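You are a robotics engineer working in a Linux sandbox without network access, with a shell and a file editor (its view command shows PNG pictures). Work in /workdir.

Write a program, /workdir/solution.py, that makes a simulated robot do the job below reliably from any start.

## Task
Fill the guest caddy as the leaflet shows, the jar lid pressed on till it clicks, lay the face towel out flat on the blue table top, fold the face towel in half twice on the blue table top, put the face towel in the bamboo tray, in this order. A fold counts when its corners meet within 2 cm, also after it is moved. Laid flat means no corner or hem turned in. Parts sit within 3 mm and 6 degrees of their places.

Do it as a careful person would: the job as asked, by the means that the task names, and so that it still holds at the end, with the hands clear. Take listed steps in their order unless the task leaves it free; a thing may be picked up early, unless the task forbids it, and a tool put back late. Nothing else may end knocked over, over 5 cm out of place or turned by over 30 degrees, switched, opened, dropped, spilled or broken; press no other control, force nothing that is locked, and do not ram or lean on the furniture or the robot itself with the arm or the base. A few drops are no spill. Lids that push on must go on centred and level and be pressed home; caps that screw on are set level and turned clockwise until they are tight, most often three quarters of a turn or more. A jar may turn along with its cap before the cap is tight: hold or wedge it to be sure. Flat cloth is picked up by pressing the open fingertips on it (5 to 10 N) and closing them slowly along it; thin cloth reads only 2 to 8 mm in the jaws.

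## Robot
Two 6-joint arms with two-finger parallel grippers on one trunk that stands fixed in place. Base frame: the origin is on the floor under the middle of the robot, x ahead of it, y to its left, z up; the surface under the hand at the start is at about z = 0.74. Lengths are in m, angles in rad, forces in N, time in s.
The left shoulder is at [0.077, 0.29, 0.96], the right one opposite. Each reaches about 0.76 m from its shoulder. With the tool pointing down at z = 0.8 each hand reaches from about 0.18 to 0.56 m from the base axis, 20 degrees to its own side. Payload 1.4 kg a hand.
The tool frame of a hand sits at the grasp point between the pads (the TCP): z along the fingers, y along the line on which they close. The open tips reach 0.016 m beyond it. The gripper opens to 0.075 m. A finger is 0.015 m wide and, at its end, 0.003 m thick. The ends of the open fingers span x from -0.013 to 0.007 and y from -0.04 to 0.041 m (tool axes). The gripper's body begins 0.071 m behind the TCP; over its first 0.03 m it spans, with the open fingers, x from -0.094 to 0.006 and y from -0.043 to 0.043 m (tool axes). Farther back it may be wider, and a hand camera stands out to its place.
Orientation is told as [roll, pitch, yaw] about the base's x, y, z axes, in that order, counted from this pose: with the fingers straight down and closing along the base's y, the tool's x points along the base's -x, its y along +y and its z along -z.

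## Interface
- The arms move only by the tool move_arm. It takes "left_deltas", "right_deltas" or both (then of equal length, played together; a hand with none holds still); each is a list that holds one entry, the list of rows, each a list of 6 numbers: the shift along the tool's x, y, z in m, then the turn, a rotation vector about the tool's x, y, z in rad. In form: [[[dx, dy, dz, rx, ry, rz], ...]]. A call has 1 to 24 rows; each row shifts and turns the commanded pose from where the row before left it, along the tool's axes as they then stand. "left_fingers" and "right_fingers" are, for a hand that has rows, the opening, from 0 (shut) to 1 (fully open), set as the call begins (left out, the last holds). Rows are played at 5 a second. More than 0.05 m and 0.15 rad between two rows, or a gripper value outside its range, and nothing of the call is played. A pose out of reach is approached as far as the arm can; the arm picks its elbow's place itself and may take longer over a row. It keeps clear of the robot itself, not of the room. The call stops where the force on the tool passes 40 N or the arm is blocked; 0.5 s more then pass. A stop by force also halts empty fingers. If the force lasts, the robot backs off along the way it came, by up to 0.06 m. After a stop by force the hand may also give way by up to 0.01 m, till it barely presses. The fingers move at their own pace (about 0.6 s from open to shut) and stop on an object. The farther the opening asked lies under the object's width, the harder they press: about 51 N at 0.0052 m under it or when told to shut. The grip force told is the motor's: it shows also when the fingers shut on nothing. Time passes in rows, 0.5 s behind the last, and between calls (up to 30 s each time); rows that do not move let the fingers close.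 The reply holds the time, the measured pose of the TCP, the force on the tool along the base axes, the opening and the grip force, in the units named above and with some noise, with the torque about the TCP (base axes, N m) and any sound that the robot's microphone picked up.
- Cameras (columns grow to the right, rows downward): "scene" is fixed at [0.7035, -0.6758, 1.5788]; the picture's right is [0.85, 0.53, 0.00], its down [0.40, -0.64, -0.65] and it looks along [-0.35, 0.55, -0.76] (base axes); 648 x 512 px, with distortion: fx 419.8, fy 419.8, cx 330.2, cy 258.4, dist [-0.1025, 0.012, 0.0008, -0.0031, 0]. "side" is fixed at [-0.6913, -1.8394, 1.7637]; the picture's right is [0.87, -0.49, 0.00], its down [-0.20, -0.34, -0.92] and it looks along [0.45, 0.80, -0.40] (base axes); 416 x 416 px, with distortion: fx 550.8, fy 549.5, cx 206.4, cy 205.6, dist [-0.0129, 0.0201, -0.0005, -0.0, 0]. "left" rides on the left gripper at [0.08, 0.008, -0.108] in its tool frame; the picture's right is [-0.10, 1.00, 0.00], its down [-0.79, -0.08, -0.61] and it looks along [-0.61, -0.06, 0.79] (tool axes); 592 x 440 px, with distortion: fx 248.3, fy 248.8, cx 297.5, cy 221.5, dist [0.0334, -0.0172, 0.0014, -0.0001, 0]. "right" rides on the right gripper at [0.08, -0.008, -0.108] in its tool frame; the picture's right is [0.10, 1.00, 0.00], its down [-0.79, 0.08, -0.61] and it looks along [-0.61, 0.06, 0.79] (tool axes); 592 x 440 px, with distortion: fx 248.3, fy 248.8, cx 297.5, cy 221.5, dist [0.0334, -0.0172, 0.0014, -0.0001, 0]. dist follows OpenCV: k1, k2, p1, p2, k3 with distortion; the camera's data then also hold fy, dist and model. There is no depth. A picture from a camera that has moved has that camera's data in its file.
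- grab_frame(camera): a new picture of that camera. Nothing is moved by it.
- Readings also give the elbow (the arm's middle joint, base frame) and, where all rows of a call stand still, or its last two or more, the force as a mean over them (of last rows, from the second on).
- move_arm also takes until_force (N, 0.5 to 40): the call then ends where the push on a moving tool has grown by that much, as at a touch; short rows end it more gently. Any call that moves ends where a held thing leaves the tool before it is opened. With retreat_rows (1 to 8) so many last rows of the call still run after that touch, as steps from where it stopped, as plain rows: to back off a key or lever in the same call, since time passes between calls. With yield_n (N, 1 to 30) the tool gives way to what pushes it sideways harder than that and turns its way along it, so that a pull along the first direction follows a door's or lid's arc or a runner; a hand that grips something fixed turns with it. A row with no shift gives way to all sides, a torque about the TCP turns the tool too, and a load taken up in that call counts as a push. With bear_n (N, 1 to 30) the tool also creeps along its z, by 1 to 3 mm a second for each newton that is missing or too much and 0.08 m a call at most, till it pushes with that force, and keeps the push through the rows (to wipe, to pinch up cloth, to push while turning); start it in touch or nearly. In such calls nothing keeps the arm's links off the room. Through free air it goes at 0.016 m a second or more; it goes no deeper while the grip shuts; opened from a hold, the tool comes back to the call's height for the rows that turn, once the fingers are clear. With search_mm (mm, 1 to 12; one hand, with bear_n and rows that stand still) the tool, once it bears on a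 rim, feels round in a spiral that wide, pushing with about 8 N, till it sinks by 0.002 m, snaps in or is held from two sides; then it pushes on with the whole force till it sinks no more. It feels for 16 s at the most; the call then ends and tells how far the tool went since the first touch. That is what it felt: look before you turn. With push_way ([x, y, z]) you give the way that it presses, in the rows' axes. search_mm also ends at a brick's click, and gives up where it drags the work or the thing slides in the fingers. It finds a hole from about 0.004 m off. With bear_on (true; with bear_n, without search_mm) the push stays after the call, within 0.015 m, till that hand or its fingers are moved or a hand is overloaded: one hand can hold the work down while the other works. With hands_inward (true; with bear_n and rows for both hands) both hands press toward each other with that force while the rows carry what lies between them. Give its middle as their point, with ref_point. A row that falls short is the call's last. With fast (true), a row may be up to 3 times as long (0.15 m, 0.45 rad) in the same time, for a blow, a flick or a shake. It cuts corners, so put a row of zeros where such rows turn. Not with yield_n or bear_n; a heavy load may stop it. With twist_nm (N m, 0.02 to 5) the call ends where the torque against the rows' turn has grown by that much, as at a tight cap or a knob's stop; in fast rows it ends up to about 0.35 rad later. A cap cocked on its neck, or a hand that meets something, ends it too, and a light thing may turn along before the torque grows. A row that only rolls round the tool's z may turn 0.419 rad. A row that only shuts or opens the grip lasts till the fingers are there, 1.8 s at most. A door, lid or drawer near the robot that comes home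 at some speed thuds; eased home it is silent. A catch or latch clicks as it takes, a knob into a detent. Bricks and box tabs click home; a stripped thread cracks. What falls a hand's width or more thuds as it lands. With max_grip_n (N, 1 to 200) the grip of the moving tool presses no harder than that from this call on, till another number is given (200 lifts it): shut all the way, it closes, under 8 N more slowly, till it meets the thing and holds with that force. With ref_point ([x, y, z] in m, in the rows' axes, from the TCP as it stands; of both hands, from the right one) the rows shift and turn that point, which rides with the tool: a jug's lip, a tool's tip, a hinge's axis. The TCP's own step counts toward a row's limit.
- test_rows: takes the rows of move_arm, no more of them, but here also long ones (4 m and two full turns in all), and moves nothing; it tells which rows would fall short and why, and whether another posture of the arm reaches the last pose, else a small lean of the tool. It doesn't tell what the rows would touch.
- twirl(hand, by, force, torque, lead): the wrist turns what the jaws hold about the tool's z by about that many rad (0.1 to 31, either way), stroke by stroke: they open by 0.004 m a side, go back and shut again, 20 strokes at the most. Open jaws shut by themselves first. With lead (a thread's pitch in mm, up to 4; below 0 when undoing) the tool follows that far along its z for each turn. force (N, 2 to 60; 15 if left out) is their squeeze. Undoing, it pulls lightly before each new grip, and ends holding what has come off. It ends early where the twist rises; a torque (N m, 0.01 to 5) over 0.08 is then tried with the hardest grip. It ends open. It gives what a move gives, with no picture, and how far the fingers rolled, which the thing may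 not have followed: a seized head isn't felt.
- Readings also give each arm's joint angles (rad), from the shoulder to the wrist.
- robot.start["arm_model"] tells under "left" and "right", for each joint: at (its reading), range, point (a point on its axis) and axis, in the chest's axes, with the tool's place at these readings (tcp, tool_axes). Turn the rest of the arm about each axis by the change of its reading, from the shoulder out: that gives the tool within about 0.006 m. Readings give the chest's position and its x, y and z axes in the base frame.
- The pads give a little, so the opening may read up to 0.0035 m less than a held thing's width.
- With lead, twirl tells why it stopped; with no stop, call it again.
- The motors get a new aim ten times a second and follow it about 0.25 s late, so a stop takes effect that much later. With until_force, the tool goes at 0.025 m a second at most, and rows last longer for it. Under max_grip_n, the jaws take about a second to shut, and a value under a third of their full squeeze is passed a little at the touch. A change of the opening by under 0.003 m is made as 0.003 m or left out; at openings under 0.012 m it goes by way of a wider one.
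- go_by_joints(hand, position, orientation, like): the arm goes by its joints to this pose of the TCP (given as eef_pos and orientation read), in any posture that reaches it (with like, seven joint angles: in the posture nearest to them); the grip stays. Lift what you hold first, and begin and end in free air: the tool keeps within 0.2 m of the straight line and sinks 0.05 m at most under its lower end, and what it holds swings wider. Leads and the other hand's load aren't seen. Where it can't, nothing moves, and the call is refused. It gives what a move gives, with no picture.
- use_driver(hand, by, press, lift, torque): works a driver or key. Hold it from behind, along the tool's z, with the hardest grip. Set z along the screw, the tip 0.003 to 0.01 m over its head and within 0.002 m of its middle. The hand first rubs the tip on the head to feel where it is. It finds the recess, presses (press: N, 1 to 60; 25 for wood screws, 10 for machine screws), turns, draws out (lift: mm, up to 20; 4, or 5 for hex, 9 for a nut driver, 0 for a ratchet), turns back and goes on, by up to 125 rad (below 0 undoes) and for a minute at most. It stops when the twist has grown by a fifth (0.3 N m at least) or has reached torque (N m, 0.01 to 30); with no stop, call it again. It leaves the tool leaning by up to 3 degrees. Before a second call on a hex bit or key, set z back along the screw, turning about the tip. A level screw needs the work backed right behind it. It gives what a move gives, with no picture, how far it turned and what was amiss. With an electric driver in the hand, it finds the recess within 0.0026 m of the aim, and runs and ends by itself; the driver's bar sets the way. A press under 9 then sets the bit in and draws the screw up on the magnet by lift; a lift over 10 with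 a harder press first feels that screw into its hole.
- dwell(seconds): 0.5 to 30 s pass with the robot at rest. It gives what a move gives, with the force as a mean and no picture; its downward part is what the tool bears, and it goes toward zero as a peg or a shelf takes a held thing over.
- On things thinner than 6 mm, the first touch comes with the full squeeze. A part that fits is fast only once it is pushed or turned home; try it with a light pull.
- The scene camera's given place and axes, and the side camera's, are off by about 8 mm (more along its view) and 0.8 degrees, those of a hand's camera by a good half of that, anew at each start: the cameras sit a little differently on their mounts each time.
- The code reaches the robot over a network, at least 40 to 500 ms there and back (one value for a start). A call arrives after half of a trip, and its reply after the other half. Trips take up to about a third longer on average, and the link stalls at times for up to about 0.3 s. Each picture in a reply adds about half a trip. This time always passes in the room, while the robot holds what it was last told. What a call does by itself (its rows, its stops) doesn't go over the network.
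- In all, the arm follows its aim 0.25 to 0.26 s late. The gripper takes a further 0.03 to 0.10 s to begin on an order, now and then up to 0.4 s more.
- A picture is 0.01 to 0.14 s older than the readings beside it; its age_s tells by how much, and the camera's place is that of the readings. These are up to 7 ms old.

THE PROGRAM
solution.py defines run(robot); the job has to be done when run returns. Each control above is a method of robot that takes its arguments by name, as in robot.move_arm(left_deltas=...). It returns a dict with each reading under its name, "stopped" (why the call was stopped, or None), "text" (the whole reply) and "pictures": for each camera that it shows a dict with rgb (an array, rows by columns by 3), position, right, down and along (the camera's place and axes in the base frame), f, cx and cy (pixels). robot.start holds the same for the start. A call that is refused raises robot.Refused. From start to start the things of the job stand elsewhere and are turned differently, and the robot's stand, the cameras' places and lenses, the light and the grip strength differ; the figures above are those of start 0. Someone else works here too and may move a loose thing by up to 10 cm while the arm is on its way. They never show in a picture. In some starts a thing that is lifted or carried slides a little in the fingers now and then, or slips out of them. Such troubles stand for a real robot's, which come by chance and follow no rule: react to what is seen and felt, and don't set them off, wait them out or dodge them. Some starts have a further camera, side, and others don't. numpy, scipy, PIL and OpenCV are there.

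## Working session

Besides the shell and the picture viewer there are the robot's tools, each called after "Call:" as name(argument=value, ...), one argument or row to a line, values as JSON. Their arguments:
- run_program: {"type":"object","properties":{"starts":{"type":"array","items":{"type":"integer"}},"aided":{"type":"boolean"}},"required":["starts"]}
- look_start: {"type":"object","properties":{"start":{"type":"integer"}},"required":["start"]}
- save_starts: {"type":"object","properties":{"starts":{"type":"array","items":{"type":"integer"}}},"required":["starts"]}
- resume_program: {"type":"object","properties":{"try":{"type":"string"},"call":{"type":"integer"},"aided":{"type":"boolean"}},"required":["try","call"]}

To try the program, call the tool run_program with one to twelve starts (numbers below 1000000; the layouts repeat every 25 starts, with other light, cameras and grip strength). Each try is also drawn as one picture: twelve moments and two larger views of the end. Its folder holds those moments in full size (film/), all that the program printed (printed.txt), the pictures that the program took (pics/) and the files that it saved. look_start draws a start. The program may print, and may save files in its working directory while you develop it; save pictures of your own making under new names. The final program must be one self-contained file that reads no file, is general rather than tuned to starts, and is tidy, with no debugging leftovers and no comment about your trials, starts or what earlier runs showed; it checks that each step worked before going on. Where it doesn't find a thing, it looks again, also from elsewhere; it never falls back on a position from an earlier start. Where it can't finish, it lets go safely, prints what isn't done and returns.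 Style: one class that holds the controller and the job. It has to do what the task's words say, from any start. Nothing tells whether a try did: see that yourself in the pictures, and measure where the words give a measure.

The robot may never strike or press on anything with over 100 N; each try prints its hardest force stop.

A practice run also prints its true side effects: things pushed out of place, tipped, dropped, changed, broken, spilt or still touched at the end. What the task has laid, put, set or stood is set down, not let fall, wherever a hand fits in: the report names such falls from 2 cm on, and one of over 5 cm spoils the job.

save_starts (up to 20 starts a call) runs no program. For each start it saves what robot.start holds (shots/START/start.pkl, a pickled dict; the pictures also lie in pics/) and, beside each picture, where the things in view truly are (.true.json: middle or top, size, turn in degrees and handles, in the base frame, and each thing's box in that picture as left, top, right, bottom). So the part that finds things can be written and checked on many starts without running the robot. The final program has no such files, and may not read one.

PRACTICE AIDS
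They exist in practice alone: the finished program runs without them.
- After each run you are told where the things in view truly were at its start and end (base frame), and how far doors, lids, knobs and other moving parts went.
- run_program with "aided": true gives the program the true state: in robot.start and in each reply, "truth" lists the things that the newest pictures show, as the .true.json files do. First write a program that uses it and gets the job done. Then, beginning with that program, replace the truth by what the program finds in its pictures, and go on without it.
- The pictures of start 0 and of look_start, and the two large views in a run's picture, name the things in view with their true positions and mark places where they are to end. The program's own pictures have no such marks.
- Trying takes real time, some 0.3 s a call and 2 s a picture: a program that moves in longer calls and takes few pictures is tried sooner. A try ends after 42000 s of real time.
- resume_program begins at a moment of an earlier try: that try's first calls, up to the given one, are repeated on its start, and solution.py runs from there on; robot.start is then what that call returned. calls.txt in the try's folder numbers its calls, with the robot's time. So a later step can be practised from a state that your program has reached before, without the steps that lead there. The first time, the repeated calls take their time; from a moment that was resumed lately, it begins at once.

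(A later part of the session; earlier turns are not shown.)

```bash
cd /workdir; cat src/70_towel.py
```

```text
    # ------------------------------------------------------------------------ handling cloth

    def see_towel(self, points, z=CLOTH):
        """The towel's whole outline, from as many places as that takes; it is expected at points."""
        views, cloth = [], None
        for hand in ("right", "left") * 3:
            wider = points + 0.02 * unit(points - points.mean(0))
            self.park(OTHER[hand])
            self.travel({hand: self.vantage(hand, np.insert(wider, 2, TABLE, 1))}, OPENING)
            views.append(self.look(hand))
            cloth = cloth_outline(views, z)
            if cloth is None:
                points = self.towel_place() + [0.03, 0.15 * (len(views) % 3 - 1)]
            elif cloth.seen.mean() < 0.985:
                beyond = cloth.points[~cloth.seen][::5]
                points = np.vstack([beyond + 0.02 * unit(beyond - cloth.middle), cloth.points[::60]])
            elif len(views) < 2 and all(neat_corners(cloth, n) is None for n in range(3)):
                points = cloth.points[::20]
            else:
                break
        if cloth is None:
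            raise Trouble("cannot find the towel")
        low, high = cloth.points.min(0), cloth.points.max(0)
        self.heap = solid(at((low + high) / 2, TABLE), np.eye(3), (*(high - low) / 2, 0.04))
        return cloth

    def towel_place(self):
        """Corners of the freest square for the flat towel: near left, near right, far right and
        far left."""
        solids, best = self.solids(), (-np.inf, None)
        columns = [Record(**{**vars(box), "half": box.half + 0.1 * UP}) for box in solids]
        square = TOWEL / 2 * np.array([[-1, 1], [-1, -1], [1, -1], [1, 1]])
        sheet = block(square[1:3, 0] + [0.0, DRAG / 2], square[2:, 1], (0.0, 0.0), 0.02)
        shoulders = np.array([self.arms[hand].points[0, :2] for hand in HANDS + HANDS[::-1]])
        front = max(self.table_front + 0.01, STAND.half[0] + 0.03)
        wanted = [0.025 if box is self.leaflet else 0.02 + 1.3 * box.half[2] for box in solids]
        for x, y, yaw in product(front + np.arange(0.15, 0.21, 0.005), np.arange(-0.3, 0.15, 0.007),
                                 (0.0, -0.1, 0.1, -0.2)):
            corners = square @ yawed(yaw)[:2, :2].T + [x, y]
            far = norm(corners - shoulders).max()
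            value = min(corners[:, 0].min() - front, 0.022) - 0.4 * max(far - 0.62, 0.0) \
                - 0.01 * far - 0.04 * abs(yaw)
            if value > best[0]:
                room = gaps(sheet @ yawed(yaw).T + [x, y, CLOTH], columns)
                value -= (0.4 * np.maximum(wanted - room, 0) + 2 * np.maximum(0.008 - room, 0)).sum()
                best = max(best, (value, corners), key=lambda option: option[0])
        return best[1]

    def tip(self, hand):
        p, axes = self.pose(hand)
        return p + axes @ TIP

    def attitude(self, hand):
        """Yaw, pitch and roll of a hand."""
        p, axes = self.pose(hand)
        yaw, roll, back = Rotation.from_matrix(axes @ DOWN).as_euler("ZXY")
        return np.array([self.facing(hand, p, yaw), -back, roll])

    def facing(self, hand, p, yaw):
        """The same yaw, counted within half a turn of the arm's bearing."""
        return self.bearing(hand, p) + wrap(yaw - self.bearing(hand, p))

    def spot(self, hand, corners, tip, yaw, roll=0.0, opening=PINCH, pitches=PITCHES, but=()):
        """The fingers' ends at a place by some corners, the hand as upright as can be; or None."""
        yaw = self.facing(hand, tip, yaw)
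        for pitch in sorted(pitches, key=abs):
            if self.room(hand, tip_at(tip, tool_axes(yaw, pitch, roll)), opening, 0.04,
                         self.solids(*but)) > 0.006:
                return Record(corners=[Record(**vars(corner)) for corner in corners], tip=tip,
                              attitude=np.array([yaw, pitch, roll]),
                              cost=abs(pitch) + 0.1 * abs(yaw - self.bearing(hand, tip)))
        return None

    def aloft(self, hand, tips, attitudes):
        """Poses with the fingers' ends at the tips, leaning where the arm needs it."""
        def pose(i, lean):
            across = turned_left(unit(tips[i][:2] - self.arms[hand].points[0, :2]))
            return tip_at(tips[i], rot(-lean * at(across, 0.0)) @ tool_axes(*attitudes[i]))

        def least_lean(i):
            leans = sorted(np.arange(-0.6, 1.5, 0.1), key=abs)
            for solids in (self.solids("tray"), []):
                for lean in leans:
                    if self.room(hand, pose(i, lean), 0.01, 0.0, solids) > 0.005:
                        return lean
            return 0.0

        leans = np.array([least_lean(i) for i in range(len(tips))])
        slope = 0.1 * np.abs(np.arange(len(tips))[:, None] - np.arange(len(tips)))
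        leans = np.maximum((leans - slope).max(1), 0.0) + np.minimum((leans + slope).min(1), 0.0)
        return [pose(i, lean) for i, lean in enumerate(leans)]

    def carry(self, lines, attitudes, step, **options):
        """Takes the fingers' ends along lines of as many points, in step with each other, while
        each hand turns evenly to an attitude."""
        lines = {hand: np.array([self.tip(hand), *line]) for hand, line in lines.items()}
        turns = {hand: (self.attitude(hand), attitudes[hand]) for hand in lines}
        run = np.cumsum([0.0, *np.max([norm(np.diff(line, axis=0)) for line in lines.values()], 0)])
        count = max(run[-1] / step, *(norm(last - first) / 0.12 for first, last in turns.values()))
        shares = np.linspace(0.0, 1.0, int(count) + 2)[1:]
        stop = self.move({hand: self.aloft(
            hand, np.column_stack([np.interp(shares * run[-1], run, values) for values in line.T]),
            turns[hand][0] + np.outer(shares, turns[hand][1] - turns[hand][0]))
            for hand, line in lines.items()}, step=0.07, **options)
        if stop:
            raise Trouble(stop)

    def sight(self, spots, finder, opening=PINCH):
        """Looks at the spots' corners from just above, and moves the spots along with them."""
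        for _ in range(2):
            self.travel({hand: self.aloft(
                hand, [at(np.mean([c.xy + INSET * c.inward for c in spot.corners], 0), CLOTH + 0.055)],
                [spot.attitude * [1, 1, 0]])[0] for hand, spot in spots.items()}, opening)
            moved = 0.0
            for hand, spot in spots.items():
                view = self.look(hand)
                for corner in spot.corners:
                    shift = finder(view, corner) - corner.xy
                    corner.xy, moved = corner.xy + shift, max(moved, norm(shift))
                    spot.tip = spot.tip + at(shift / len(spot.corners), 0.0)
            if moved < 0.015:
                break

    def press_on(self, poses, opening, force, over):
        """Sets open fingers down at poses, from a well found place so high over them."""
        self.move({hand: [raised(pose, 0.04), raised(pose, over)] for hand, pose in poses.items()},
                  step=0.02, fingers=dict.fromkeys(poses, opening))
        for hand, pose in poses.items():
            self.settle(hand, raised(pose, over), 0.0015, 2)
        stop = self.move({hand: [pose] for hand, pose in poses.items()}, step=0.008, press=force,
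                         rest=1)
        if stop:
            raise Trouble(stop)

    def holds_cloth(self, hand):
        return 0.0017 < self.reading[hand + "_opening"] < 0.02

    def pinch(self, spots, finder=near_corner):
        """Presses the open fingers on the cloth and shuts them; after a miss, farther in."""
        for _ in range(3):
            self.sight(spots, finder)
            poses = {hand: pose_of(spot) for hand, spot in spots.items()}
            self.press_on(poses, PINCH, 6.0, 0.03)
            self.grip(dict.fromkeys(spots, 0.0), max_grip_n=50.0)
            self.move({hand: [raised(pose, 0.015)] for hand, pose in poses.items()}, step=0.01)
            spots = {hand: spot for hand, spot in spots.items() if not self.holds_cloth(hand)}
            if not spots:
                return
            self.withdraw(spots)
            for spot in spots.values():
                spot.tip = spot.tip + at(0.005 * np.mean([c.inward for c in spot.corners], 0), 0.0)
        raise Trouble("missed the towel")

    def scoop(self, spot, inward, layers, opening, depth):
        """The right hand takes all layers at an edge: the hand leans, and its lower finger slides
        along the table and so deep under the edge as the fingers shut.  Gives the way from the
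        spot's corner to the fingers."""
        hand, thickness = "right", LAYER * layers
        self.sight({hand: spot}, partial(square_corner, z=TABLE + thickness / 2 + 0.002), OPENING)
        p, axes = pose_of(spot)
        upper = np.sign(spot.attitude[2]) * axes[:, 1]
        self.press_on({hand: (p + at(-0.007 * inward, 0.0) + opening / 2 * upper, axes)},
                      opening, 7.0, thickness + 0.004)
        shut = p + at(depth * inward, 0.8 * thickness - 0.002) + 0.002 * upper
        q = reach(self.true_arm(hand), shut, axes)[0]
        way = q + self.give(hand, q, -7.0 * UP) - self.aims[hand]
        stop = self.play({hand: self.aims[hand] + np.outer(np.linspace(0.2, 1.0, 5), way)},
                         {hand: 0.0}, max_grip_n=50.0)
        if stop or not self.holds_cloth(hand):
            raise Trouble(stop or "missed the towel's edge")
        return self.tip(hand)[:2] - spot.corners[0].xy

    def edge_spot(self, corner, inward, along, far, roll, opening):
        """Where the right hand begins to scoop an edge, so far along it from a corner."""
        spot = self.spot("right", [Record(xy=corner, inward=unit(inward + along))],
                         at(corner + far * along, TABLE), heading(np.sign(roll) * inward) - np.pi / 2,
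                         roll, opening, but=["tray"])
        if spot is None:
            raise Trouble("no way to take the towel's edge")
        self.park("left")
        return spot

    def let_slip(self, outwards, opening=0.03):
        """Opens the fingers a little and draws them off the cloth, so far outwards and then up."""
        self.grip(dict.fromkeys(outwards, opening), rows=2)
        self.carry({hand: [self.tip(hand) + at(share * way, rise)
                           for share, rise in ((0.45, 0.003), (1.0, 0.015), (1.3, 0.06))]
                    for hand, way in outwards.items()},
                   {hand: self.attitude(hand) for hand in outwards}, 0.009)

    def withdraw(self, hands):
        """Opens the fingers and lifts the hands clear of the cloth."""
        self.grip(dict.fromkeys(hands, PINCH), rows=2)
        self.move({hand: [self.lifted(hand, self.pose(hand), 0.84)] for hand in hands}, step=0.02)

    def put_cloth_down(self, square):
        """Draws out over the square what still hangs from the hands, and lets go of it."""
        hanging = [hand for hand in HANDS if self.holds_cloth(hand) and self.tip(hand)[2] > TABLE + 0.04]
        lines, ahead = {}, unit(square[3] - square[0])
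        for hand, corner in zip(HANDS, corners_of(square)):
            xy, height = corner.xy + 0.06 * corner.inward, min(self.tip(hand)[2] - TABLE, 0.24)
            lines[hand] = [at(xy + height * ahead, self.tip(hand)[2]), at(xy, TABLE + 0.02)]
        with suppress(Trouble):
            if hanging:
                self.carry({hand: lines[hand] for hand in hanging},
                           {hand: self.attitude(hand) * [1, 0, 0] for hand in hanging}, 0.02)
        with suppress(Trouble):
            self.withdraw(HANDS)

    # ------------------------------------------------------------------------ spreading the towel

    def take_spot(self, hand, corner, twist, inset=INSET, but=()):
        tip = at(corner.xy + (inset + 0.005 * np.cos(2 * twist)) * corner.inward, CLOTH)
        return self.spot(hand, [corner], tip, heading(corner.inward) + SIDE[hand] * twist, but=but)

    def put_spot(self, hand, corner, twist):
        """Where a hand that took a corner with this twist has it just above its place."""
        yaw = heading(corner.inward) + SIDE[hand] * twist
        shutting = yawed(yaw)[:2, 1]
        across = 1.4 * (shutting @ corner.inward) * shutting
        tip = at(corner.xy + (INSET + 0.003) * corner.inward + BITE * across, TABLE + 0.015)
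        spot = self.spot(hand, [corner], tip, yaw, opening=0.025)
        return spot and Record(**vars(spot), outward=-0.018 * across)

    def pair(self, options):
        """The cheapest of each hand's options that keep the arms apart on their way; or None."""
        shares = np.linspace(0.0, 1.0, 4)
        for plan in sorted((dict(zip(options, choice)) for choice in product(*options.values())),
                           key=plan_cost):
            takes, puts = ([getattr(plan[hand], end) for hand in HANDS] for end in ("take", "put"))
            lines = swung([spot.tip for spot in takes], [spot.tip for spot in puts], shares)
            if all(self.apart({hand: tip_at(at(line[i], CLOTH), tool_axes(
                    *take.attitude + share * (put.attitude - take.attitude)))
                    for hand, line, take, put in zip(HANDS, lines, takes, puts)}, PINCH) > 0.015
                   for i, share in enumerate(shares)):
                return plan
        return None

    def plan_lay(self, hem, square):
        """How the hands take a hem and lay it along the near side of the square; or None."""
        plans = []
        for flip in (1, -1):
            options = {hand: [] for hand in HANDS}
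            for hand, end, goal in zip(HANDS, hem.ends[::flip], corners_of(square)):
                for twist, cost in TWISTS.items():
                    take = self.take_spot(hand, end, twist)
                    put = take and self.put_spot(hand, goal, twist)
                    if put:
                        options[hand].append(Record(
                            take=take, put=put, cost=cost + take.cost + put.cost + 0.3 * (flip < 0)))
            plans.append(self.pair(options))
        return min(filter(None, plans), key=plan_cost, default=None)

    def best_lay(self, cloth, square):
        """The plan for the surest hem, and of these the one that needs the least turn; or None."""
        best = (5.0, None)
        for hem in hems(cloth)[:8]:
            turn = wrap(heading(hem.ends[1].xy - hem.ends[0].xy) - heading(square[1] - square[0]))
            doubt = hem.doubt + 0.5 * abs(turn)
            plan = doubt < best[0] - 0.3 and self.plan_lay(hem, square)
            if plan and doubt + 0.4 * plan_cost(plan) < best[0]:
                best = doubt + 0.4 * plan_cost(plan), plan
        return best[1]

    def lay(self, plan, square, path=((0.085, 0.025), (0.08, 0.01), (-0.02, -0.035))):
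        """Lifts the towel by a hem till it hangs, and draws it out on the table towards the robot."""
        takes, puts = ({hand: getattr(plan[hand], end) for hand in HANDS} for end in ("take", "put"))
        ahead = unit(square[3] - square[0])
        lengths = {hand: (square[3] - puts[hand].tip[:2]) @ ahead for hand in HANDS}

        def over(hand, far, height):
            return at(puts[hand].tip[:2] + far * ahead, TABLE + height)

        self.pinch(takes)
        lines = swung([self.tip(hand) for hand in HANDS], [over(hand, 0.12, 0.0) for hand in HANDS],
                      (0.0, 0.3, 0.65, 1.0))
        tops = {hand: np.array([(self.bearing(hand, over(hand, 0.3, 0.0)) + 2 * put.attitude[0]) / 3,
                                0.0, 0.0]) for hand, put in puts.items()}
        self.carry({hand: [*map(at, line, TABLE + np.array([0.06, 0.11, 0.15, 0.19])),
                           over(hand, 0.2, 0.33), over(hand, lengths[hand] + path[0][0], 0.31)]
                    for hand, line in zip(HANDS, lines)}, tops, 0.025, rest=6)
        self.carry({hand: [over(hand, *station) for station in (
            *(length + np.array(path)), (0.05, 0.04), (0.02, 0.02), (0.0, 0.015))]
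            for hand, length in lengths.items()}, {hand: puts[hand].attitude for hand in HANDS}, 0.02)
        self.let_slip({hand: put.outward for hand, put in puts.items()})

    def shake_out(self, cloth, square, skip):
        """Lifts the towel by one corner and draws it across the square, which brings others to
        light; skip passes over so many of the likeliest corners."""
        corners = sorted(cloth_corners(cloth), key=lambda corner: corner.doubt)
        corners += [Record(xy=xy, inward=unit(cloth.middle - xy)) for xy in cloth.points[::120]]
        for corner in np.roll(corners, -skip):
            hands = sorted(HANDS, key=lambda hand: norm(self.arms[hand].points[0, :2] - corner.xy))
            for hand, twist in product(hands, TWISTS):
                take = self.take_spot(hand, corner, twist, INSET + 0.008, ["tray"])
                if take:
                    self.park(OTHER[hand])
                    self.pinch({hand: take})
                    xy = self.tip(hand)[:2]
                    self.carry({hand: [at(xy + share * (cloth.middle - xy), TABLE + height)
                                       for share, height in ((0.3, 0.15), (0.7, 0.36))]},
                               {hand: np.array([self.bearing(hand, square.mean(0)), 0.0, 0.0])}, 0.025)
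                    return self.put_cloth_down(square)
        raise Trouble("no way to take the towel")

    # ------------------------------------------------------------------------ folding the towel

    def crease_place(self, square):
        """The middle of the first crease and the way from there to the hems: close to the tray,
        and turned where the right hand needs that to get round the left end."""
        rim = self.things["tray"].p[1] + SHAPES["tray"].size[1]
        ahead = yawed(np.clip(2.5 * (rim + 0.34), 0.0, 0.3))[:2, 0]
        corner = [max(square[:2, 0].min(), STAND.half[0] + 0.15) + TOWEL * ahead[1],
                  max(rim + 0.035 - 0.075 * ahead[1], -0.36)]
        return corner + TOWEL / 2 * turned_left(ahead), ahead

    def fold_once(self, flat, square, bias={"left": 0.003, "right": 0.009}, drops=()):
        """Both hands lift the towel by the middles of its sides and lay it down doubled, its
        crease towards the robot.  Gives the corners where it is to be expected."""
        corners, spots = corners_of(flat), {}
        away = unit(flat[2:].sum(0) - flat[:2].sum(0))
        for hand, ends in zip(HANDS, ([0, 3], [1, 2])):
            inward = -SIDE[hand] * turned_left(away)
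            tip = at(flat[ends].mean(0) + 0.025 * inward + bias[hand] * away, CLOTH)
            spots[hand] = self.spot(hand, [corners[i] for i in ends], tip, heading(inward),
                                    pitches=(0.3, 0.45, 0.6, 0.7))
        if not all(spots.values()):
            raise Trouble("no way to take the towel's sides")
        self.pinch(spots, square_corner)
        span = norm(self.tip("left") - self.tip("right"))
        crease, ahead = self.crease_place(square)
        left = turned_left(ahead)

        def along(*stations):
            return {hand: [at(crease + SIDE[hand] * span / 2 * left + far * ahead, TABLE + height)
                           for far, height in stations] for hand in HANDS}

        def leaning(roll):
            return {hand: np.array([heading(ahead) - SIDE[hand] * np.pi / 2, spot.attitude[1],
                                    SIDE[hand] * roll]) for hand, spot in spots.items()}

        for hang, roll, first, middle, last in drops:
            lines = swung([self.tip(hand) for hand in HANDS],
                          [line[0] for line in along((hang, 0.0)).values()], (0.0, 0.0, 0.3, 0.65, 1.0))
            self.carry({hand: [*map(at, line, TABLE + np.array([0.06, 0.15, 0.165, 0.165, 0.165]))]
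                        for hand, line in zip(HANDS, lines)}, leaning(roll), 0.015, rest=6)
            self.carry(along(*first), leaning(middle), 0.012)
            self.carry(along(*last), leaning(0.7), 0.012)
        self.let_slip({hand: -0.025 * ahead + SIDE[hand] * 0.012 * left for hand in HANDS})
        return crease + TOWEL / 2 * np.array([left, -left, ahead - left, ahead + left])

    def fold_again(self, half, square, opening=0.036, roll=0.33, depth=0.03, far=0.06, inside=0.013,
                   height=0.095, put_roll=0.85, low=0.02):
        """The right hand turns the left half of the doubled towel over onto the right half."""
        hand, left = "right", unit(half[[0, 3]].sum(0) - half[1:3].sum(0))
        ahead = -turned_left(left)
        spot = self.edge_spot(half[3], -left, -ahead, far, -roll, opening)
        beside = (self.scoop(spot, -left, 2, opening, depth) @ ahead) * ahead
        goal, start = Record(xy=half[2], inward=unit(left - ahead)), self.tip(hand)

        def arc(shares):
            end = at(goal.xy + beside + inside * left, TABLE + low)
            return [start + share * (end - start) + height * np.sin(np.pi * share) * UP
                    for share in shares]

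        def leaning(roll):
            return {hand: np.array([*spot.attitude[:2], roll])}

        put_roll = next((roll for roll in np.arange(put_roll, 0.35, -0.1) if self.room(
            hand, tip_at(arc([1.0])[0], tool_axes(*leaning(roll)[hand])), 0.024, 0.0,
            self.solids()) > 0.003), 0.35)
        self.carry({hand: arc(np.linspace(0.05, 0.5, 10))}, leaning(0.25), 0.015)
        goal.xy = square_corner(self.look(hand), goal, CLOTH + 0.003)
        self.carry({hand: arc(np.linspace(0.55, 1.0, 10))}, leaning(put_roll), 0.012)
        self.let_slip({hand: -0.028 * left}, 0.024)
        return goal.xy + TOWEL / 2 * np.array([left - ahead, -ahead, 0 * ahead, left])

    def put_in_tray(self, quarter, square, far=0.055, put_roll=0.5, opening=0.052, roll=0.45, depth=0.026):
        """Lifts the folded towel by its open side and draws it out in the tray."""
        hand, left = "right", unit(quarter[[0, 3]].sum(0) - quarter[1:3].sum(0))
        self.travel({hand: self.lifted(hand, (self.things["tray"].p + [-0.07, 0.0, 0.22],
                                              tool_axes(0.0, 0.1)), 0.0)}, OPENING)
        if "tray" not in self.look(hand).landmarks:
            del self.things["tray"]
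            self.find(["tray"], [hand])
        spot = self.edge_spot(quarter[2], left, turned_left(left), far, roll, opening)
        beside = self.scoop(spot, left, 4, opening, depth) @ turned_left(left)
        tip, tray = self.tip(hand), self.things["tray"]
        self.carry({hand: [tip + at(far * left, height) for far, height in
                           ((0.02, 0.06), (0.07, 0.14), (0.09, 0.18))]},
                   {hand: spot.attitude * [1, 1, 0.5]}, 0.015)
        ahead = yawed(wrap(heading(tray.axes[:, 0]), np.pi / 2))[:2, 0]
        start = tray.p[:2] - (norm(quarter[2] - quarter[1]) / 2 - beside) * turned_left(ahead)

        def lead(stations, roll, step, **options):
            self.carry({hand: [at(start + far * ahead, TABLE + height) for far, height in stations]},
                       {hand: np.array([heading(ahead) - np.pi / 2, spot.attitude[1], roll])}, step,
                       **options)

        lead([(0.085, 0.19)], 0.3, 0.02, rest=3)
        lead([(0.085, 0.16), (0.055, 0.115), (-0.005, 0.06), (-0.035, 0.035), (-0.052, 0.027)],
             put_roll, 0.012)
        self.let_slip({hand: -0.024 * ahead})
        return tray.p[:2] + ring(0.1, 0.1, 0.0, 0.0, 4)[:, :2]

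    def in_tray(self, cloth):
        tray = self.things["tray"]
        return np.abs((cloth.points - tray.p[:2]) @ tray.axes[:2, :2]).max() < 0.108

    def do_towel(self):
        """Goes on from the farthest state that the towel shows, of those that it was brought to."""
        steps = (self.fold_once, self.fold_again, self.put_in_tray)
        square = self.towel_place()
        points, brought, spoilt, areas = square + [0.04, 0.0], 0, 0, []
        for _ in range(30):
            try:
                cloth = self.see_towel(points, CLOTH + (0.0, 0.003, 0.008, 0.012)[brought])
                points, slack = cloth.points[::20], 0.004 * spoilt
                if brought == 3 and self.in_tray(cloth):
                    if spoilt > 3 or neat_corners(cloth, 2, slack + 0.008) is not None:
                        return
                for folds in range(min(brought, 2), -1, -1):
                    corners = neat_corners(cloth, folds, slack * bool(folds))
                    if corners is not None and not self.in_tray(cloth):
                        brought, areas = folds + 1, []
                        points = steps[folds](corners, square)
                        break
                else:
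                    spoilt, brought, square = spoilt + bool(brought), 0, self.towel_place()
                    areas.append(cloth.area)
                    stuck = len(areas) % 3 == 0 and areas[-1] < min(areas[-2] + 0.004, 0.07)
                    plan, points = not stuck and self.best_lay(cloth, square), square
                    if plan:
                        self.lay(plan, square)
                    else:
                        self.shake_out(cloth, square, len(areas) // 3)
            except Trouble as trouble:
                print("Towel:", trouble)
                self.put_cloth_down(square)
        raise Trouble("the towel is not folded and in the tray")
```

```bash
cd /workdir; cat dev/x6.py; cat dev/xw.py; cat dev/build.sh
```

```text
PATHS = dict(D=((.085, .025), (.08, .01), (-.02, -.035)), E=((.065, .025), (.06, -.005), (-.03, -.04)))
DROPS = [(.17, 0., ((.16, .14), (.115, .1)), .42, ((.055, .045), (.025, .028), (.005, .018))),
         (.21, 0., ((.2, .14), (.14, .11)), .42, ((.06, .05), (.03, .028), (.005, .018))),
         (.23, .4, ((.21, .135), (.13, .1)), .6, ((.06, .045), (.035, .022), (.005, .016)))]
after('carry', ('lay', 'f1'))
def true_flat(J):
    c = tw(J)[:, :2]; o = np.argsort([heading(p - c.mean(0)) for p in c]); c = c[o]
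    c = np.roll(c, -np.argmin(c @ [1., -1.]), 0); s = norm(np.roll(c, -1, 0) - c)
    return c, s.min() > .28 and min(s[1], s[3]) > .285 and J.robot.thing('face towel')['lies_open'] > .97
def main(robot):
    n = start_number(robot); k = n // 25 + n % 25
    order = [(0, 1, 2), (2, 0, 1), (1, 0, 2), (0, 2, 1)][k % 4]; log('VARIANT', order)
    vary('fold_once', drops=[DROPS[i] for i in order])
    J = towel_job(robot); sq = J.towel_place()
    for i in range(5):
        c, neat = true_flat(J)
        if neat and i >= 1: break
        if J.robot.thing('face towel')['lies_open'] > .9:
            plan = J.plan_lay(Record(ends=corners_of(c)[:2]), sq)
        else:
            cl = J.see_towel(sq + [.04, 0]); plan = J.best_lay(cl, sq)
        v = 'DE'[(n // 25 + i) % 2]; log('PATH', v)
        try: J.lay(plan, sq, PATHS[v]) if plan else J.shake_out(cl, sq, 0)
        except Trouble: J.put_cloth_down(sq)
    else: return
    pts = c
    for i, f in enumerate((J.fold_once, J.fold_again, J.put_in_tray)):
        cl = J.see_towel(pts, CLOTH + (0, .003, .008)[i])
        pts = f(quadrangle(cl).corners, sq)
    J.see_towel(pts, CLOTH + .012); J.park(*HANDS); rel(J, 'END')
run = tapped(main)

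import os, re, functools, zlib
def im(v): return (np.asarray(v) * 1000).round().astype(int).tolist()
def jaws(J): return mm([J.reading[h + '_opening'] for h in HANDS])
def tw(J):
    J.robot.grab_frame(camera='scene'); t = J.robot.thing('face towel')
    return None if t is None else np.array(t['own_corners'])
def rel(J, tag):
    c = tw(J)
    if c is None: return log(tag, 'no truth')
    d = norm(c[:, None, :2] - c[:, :2])
    log(tag, im(c), 'open', J.robot.thing('face towel')['lies_open'], 'near', im(np.sort(d, 1)[:, 1]), 'wide', im(d.max()), jaws(J), [im(J.tip(h)) for h in HANDS if J.tip(h)[2] < .795])
    return c
STEP = ['', 0]
def stage(name, tag):
    f = getattr(GuestCaddyJob, name)
    def g(J, *a, **k):
        STEP[:] = tag, 0
        if tag == 'lay': log('LAY', {h: (im(o.take.tip[:2]), o.take.attitude[:2].round(2).tolist(), o.put.attitude[:2].round(2).tolist()) for h, o in a[0].items()})
        else: log('STEP', tag)
        try: return f(J, *a, **k)
        except Trouble as e: log('TROUBLE', tag, e); raise
        finally: rel(J, tag + '.end')
    setattr(GuestCaddyJob, name, g)
for n, t in dict(lay='lay', shake_out='shake', fold_once='f1', fold_again='f2', put_in_tray='tray', put_cloth_down='down').items(): stage(n, t)
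def after(name, tags):
    f = getattr(GuestCaddyJob, name)
    def g(J, *a, **k):
        r = f(J, *a, **k); STEP[1] += 1
        if STEP[0] in tags and inspect.stack()[1].function != 'let_slip': rel(J, '%s.%s%d' % (STEP[0], name[0], STEP[1]))
        return r
    setattr(GuestCaddyJob, name, g)
after('pinch', ('lay', 'f1', 'shake')); after('scoop', ('f2', 'tray')); after('carry', ('f2', 'tray'))
def _seen(J, cl, *a):
    q = quadrangle(cl); rel(J, 'look')
    return f"neat {[n for n in range(3) if neat_corners(cl, n) is not None]} seen {cl.seen.mean():.2f} area {cl.area:.4f} " + (f"{im(q.corners)} sides {im(q.sides)} missing {im(q.missing)} misfit {im(q.misfit)}" if q else '') + f" hems {[round(float(h.doubt), 1) for h in hems(cl)[:3]]}"
spy('see_towel', _seen)
def _logged(f):
    def g(v, c, *a, **k):
        r = f(v, c, *a, **k); log('near', v.hand, im(r), im(r - c.xy)); return r
    return g
near_corner = _logged(near_corner); square_corner = _logged(square_corner)
def start_number(robot):
    m = re.search(r'start(\d+)', os.getcwd()); log('cwd', os.getcwd())
    return int(m.group(1)) if m else zlib.crc32(repr(robot.start['left_joint angles']).encode() + repr(robot.start['right_eef_pos']).encode())
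def vary(name, **k):
    log('VARIANT', name, k); setattr(GuestCaddyJob, name, functools.partialmethod(getattr(GuestCaddyJob, name), **k))
def towel_job(robot):
    J = GuestCaddyJob(robot)
    J.find(['caddy', 'tray'], HANDS)
    for n in SEATS:
        t = true_of(J, n)
        if t: J.things[n] = Record(p=t[0], axes=yawed(t[1]))
    return J
#!/bin/bash
# usage: build.sh [experiment files...]; with none: the clean solution
cd /workdir
if [ $# -eq 0 ]; then cat src/*.py > solution.py; else cat src/*.py dev/harness.py "$@" > solution.py; fi
python -m py_compile solution.py && wc -l solution.py
```

```bash
cd /workdir; sed -i 's/PINCH) > 0.015$/PINCH) > 0.02/' src/70_towel.py; grep -n "PINCH) > 0.0" src/70_towel.py; dev/build.sh dev/spy.py dev/xw.py dev/x6.py; timeout 300 python dev/smoke.py 047_start15 70 | tail -5
```

```text
235:                    for hand, line, take, put in zip(HANDS, lines, takes, puts)}, PINCH) > 0.02
2088 solution.py

Traceback (most recent call last):
SystemError: smoke done
```

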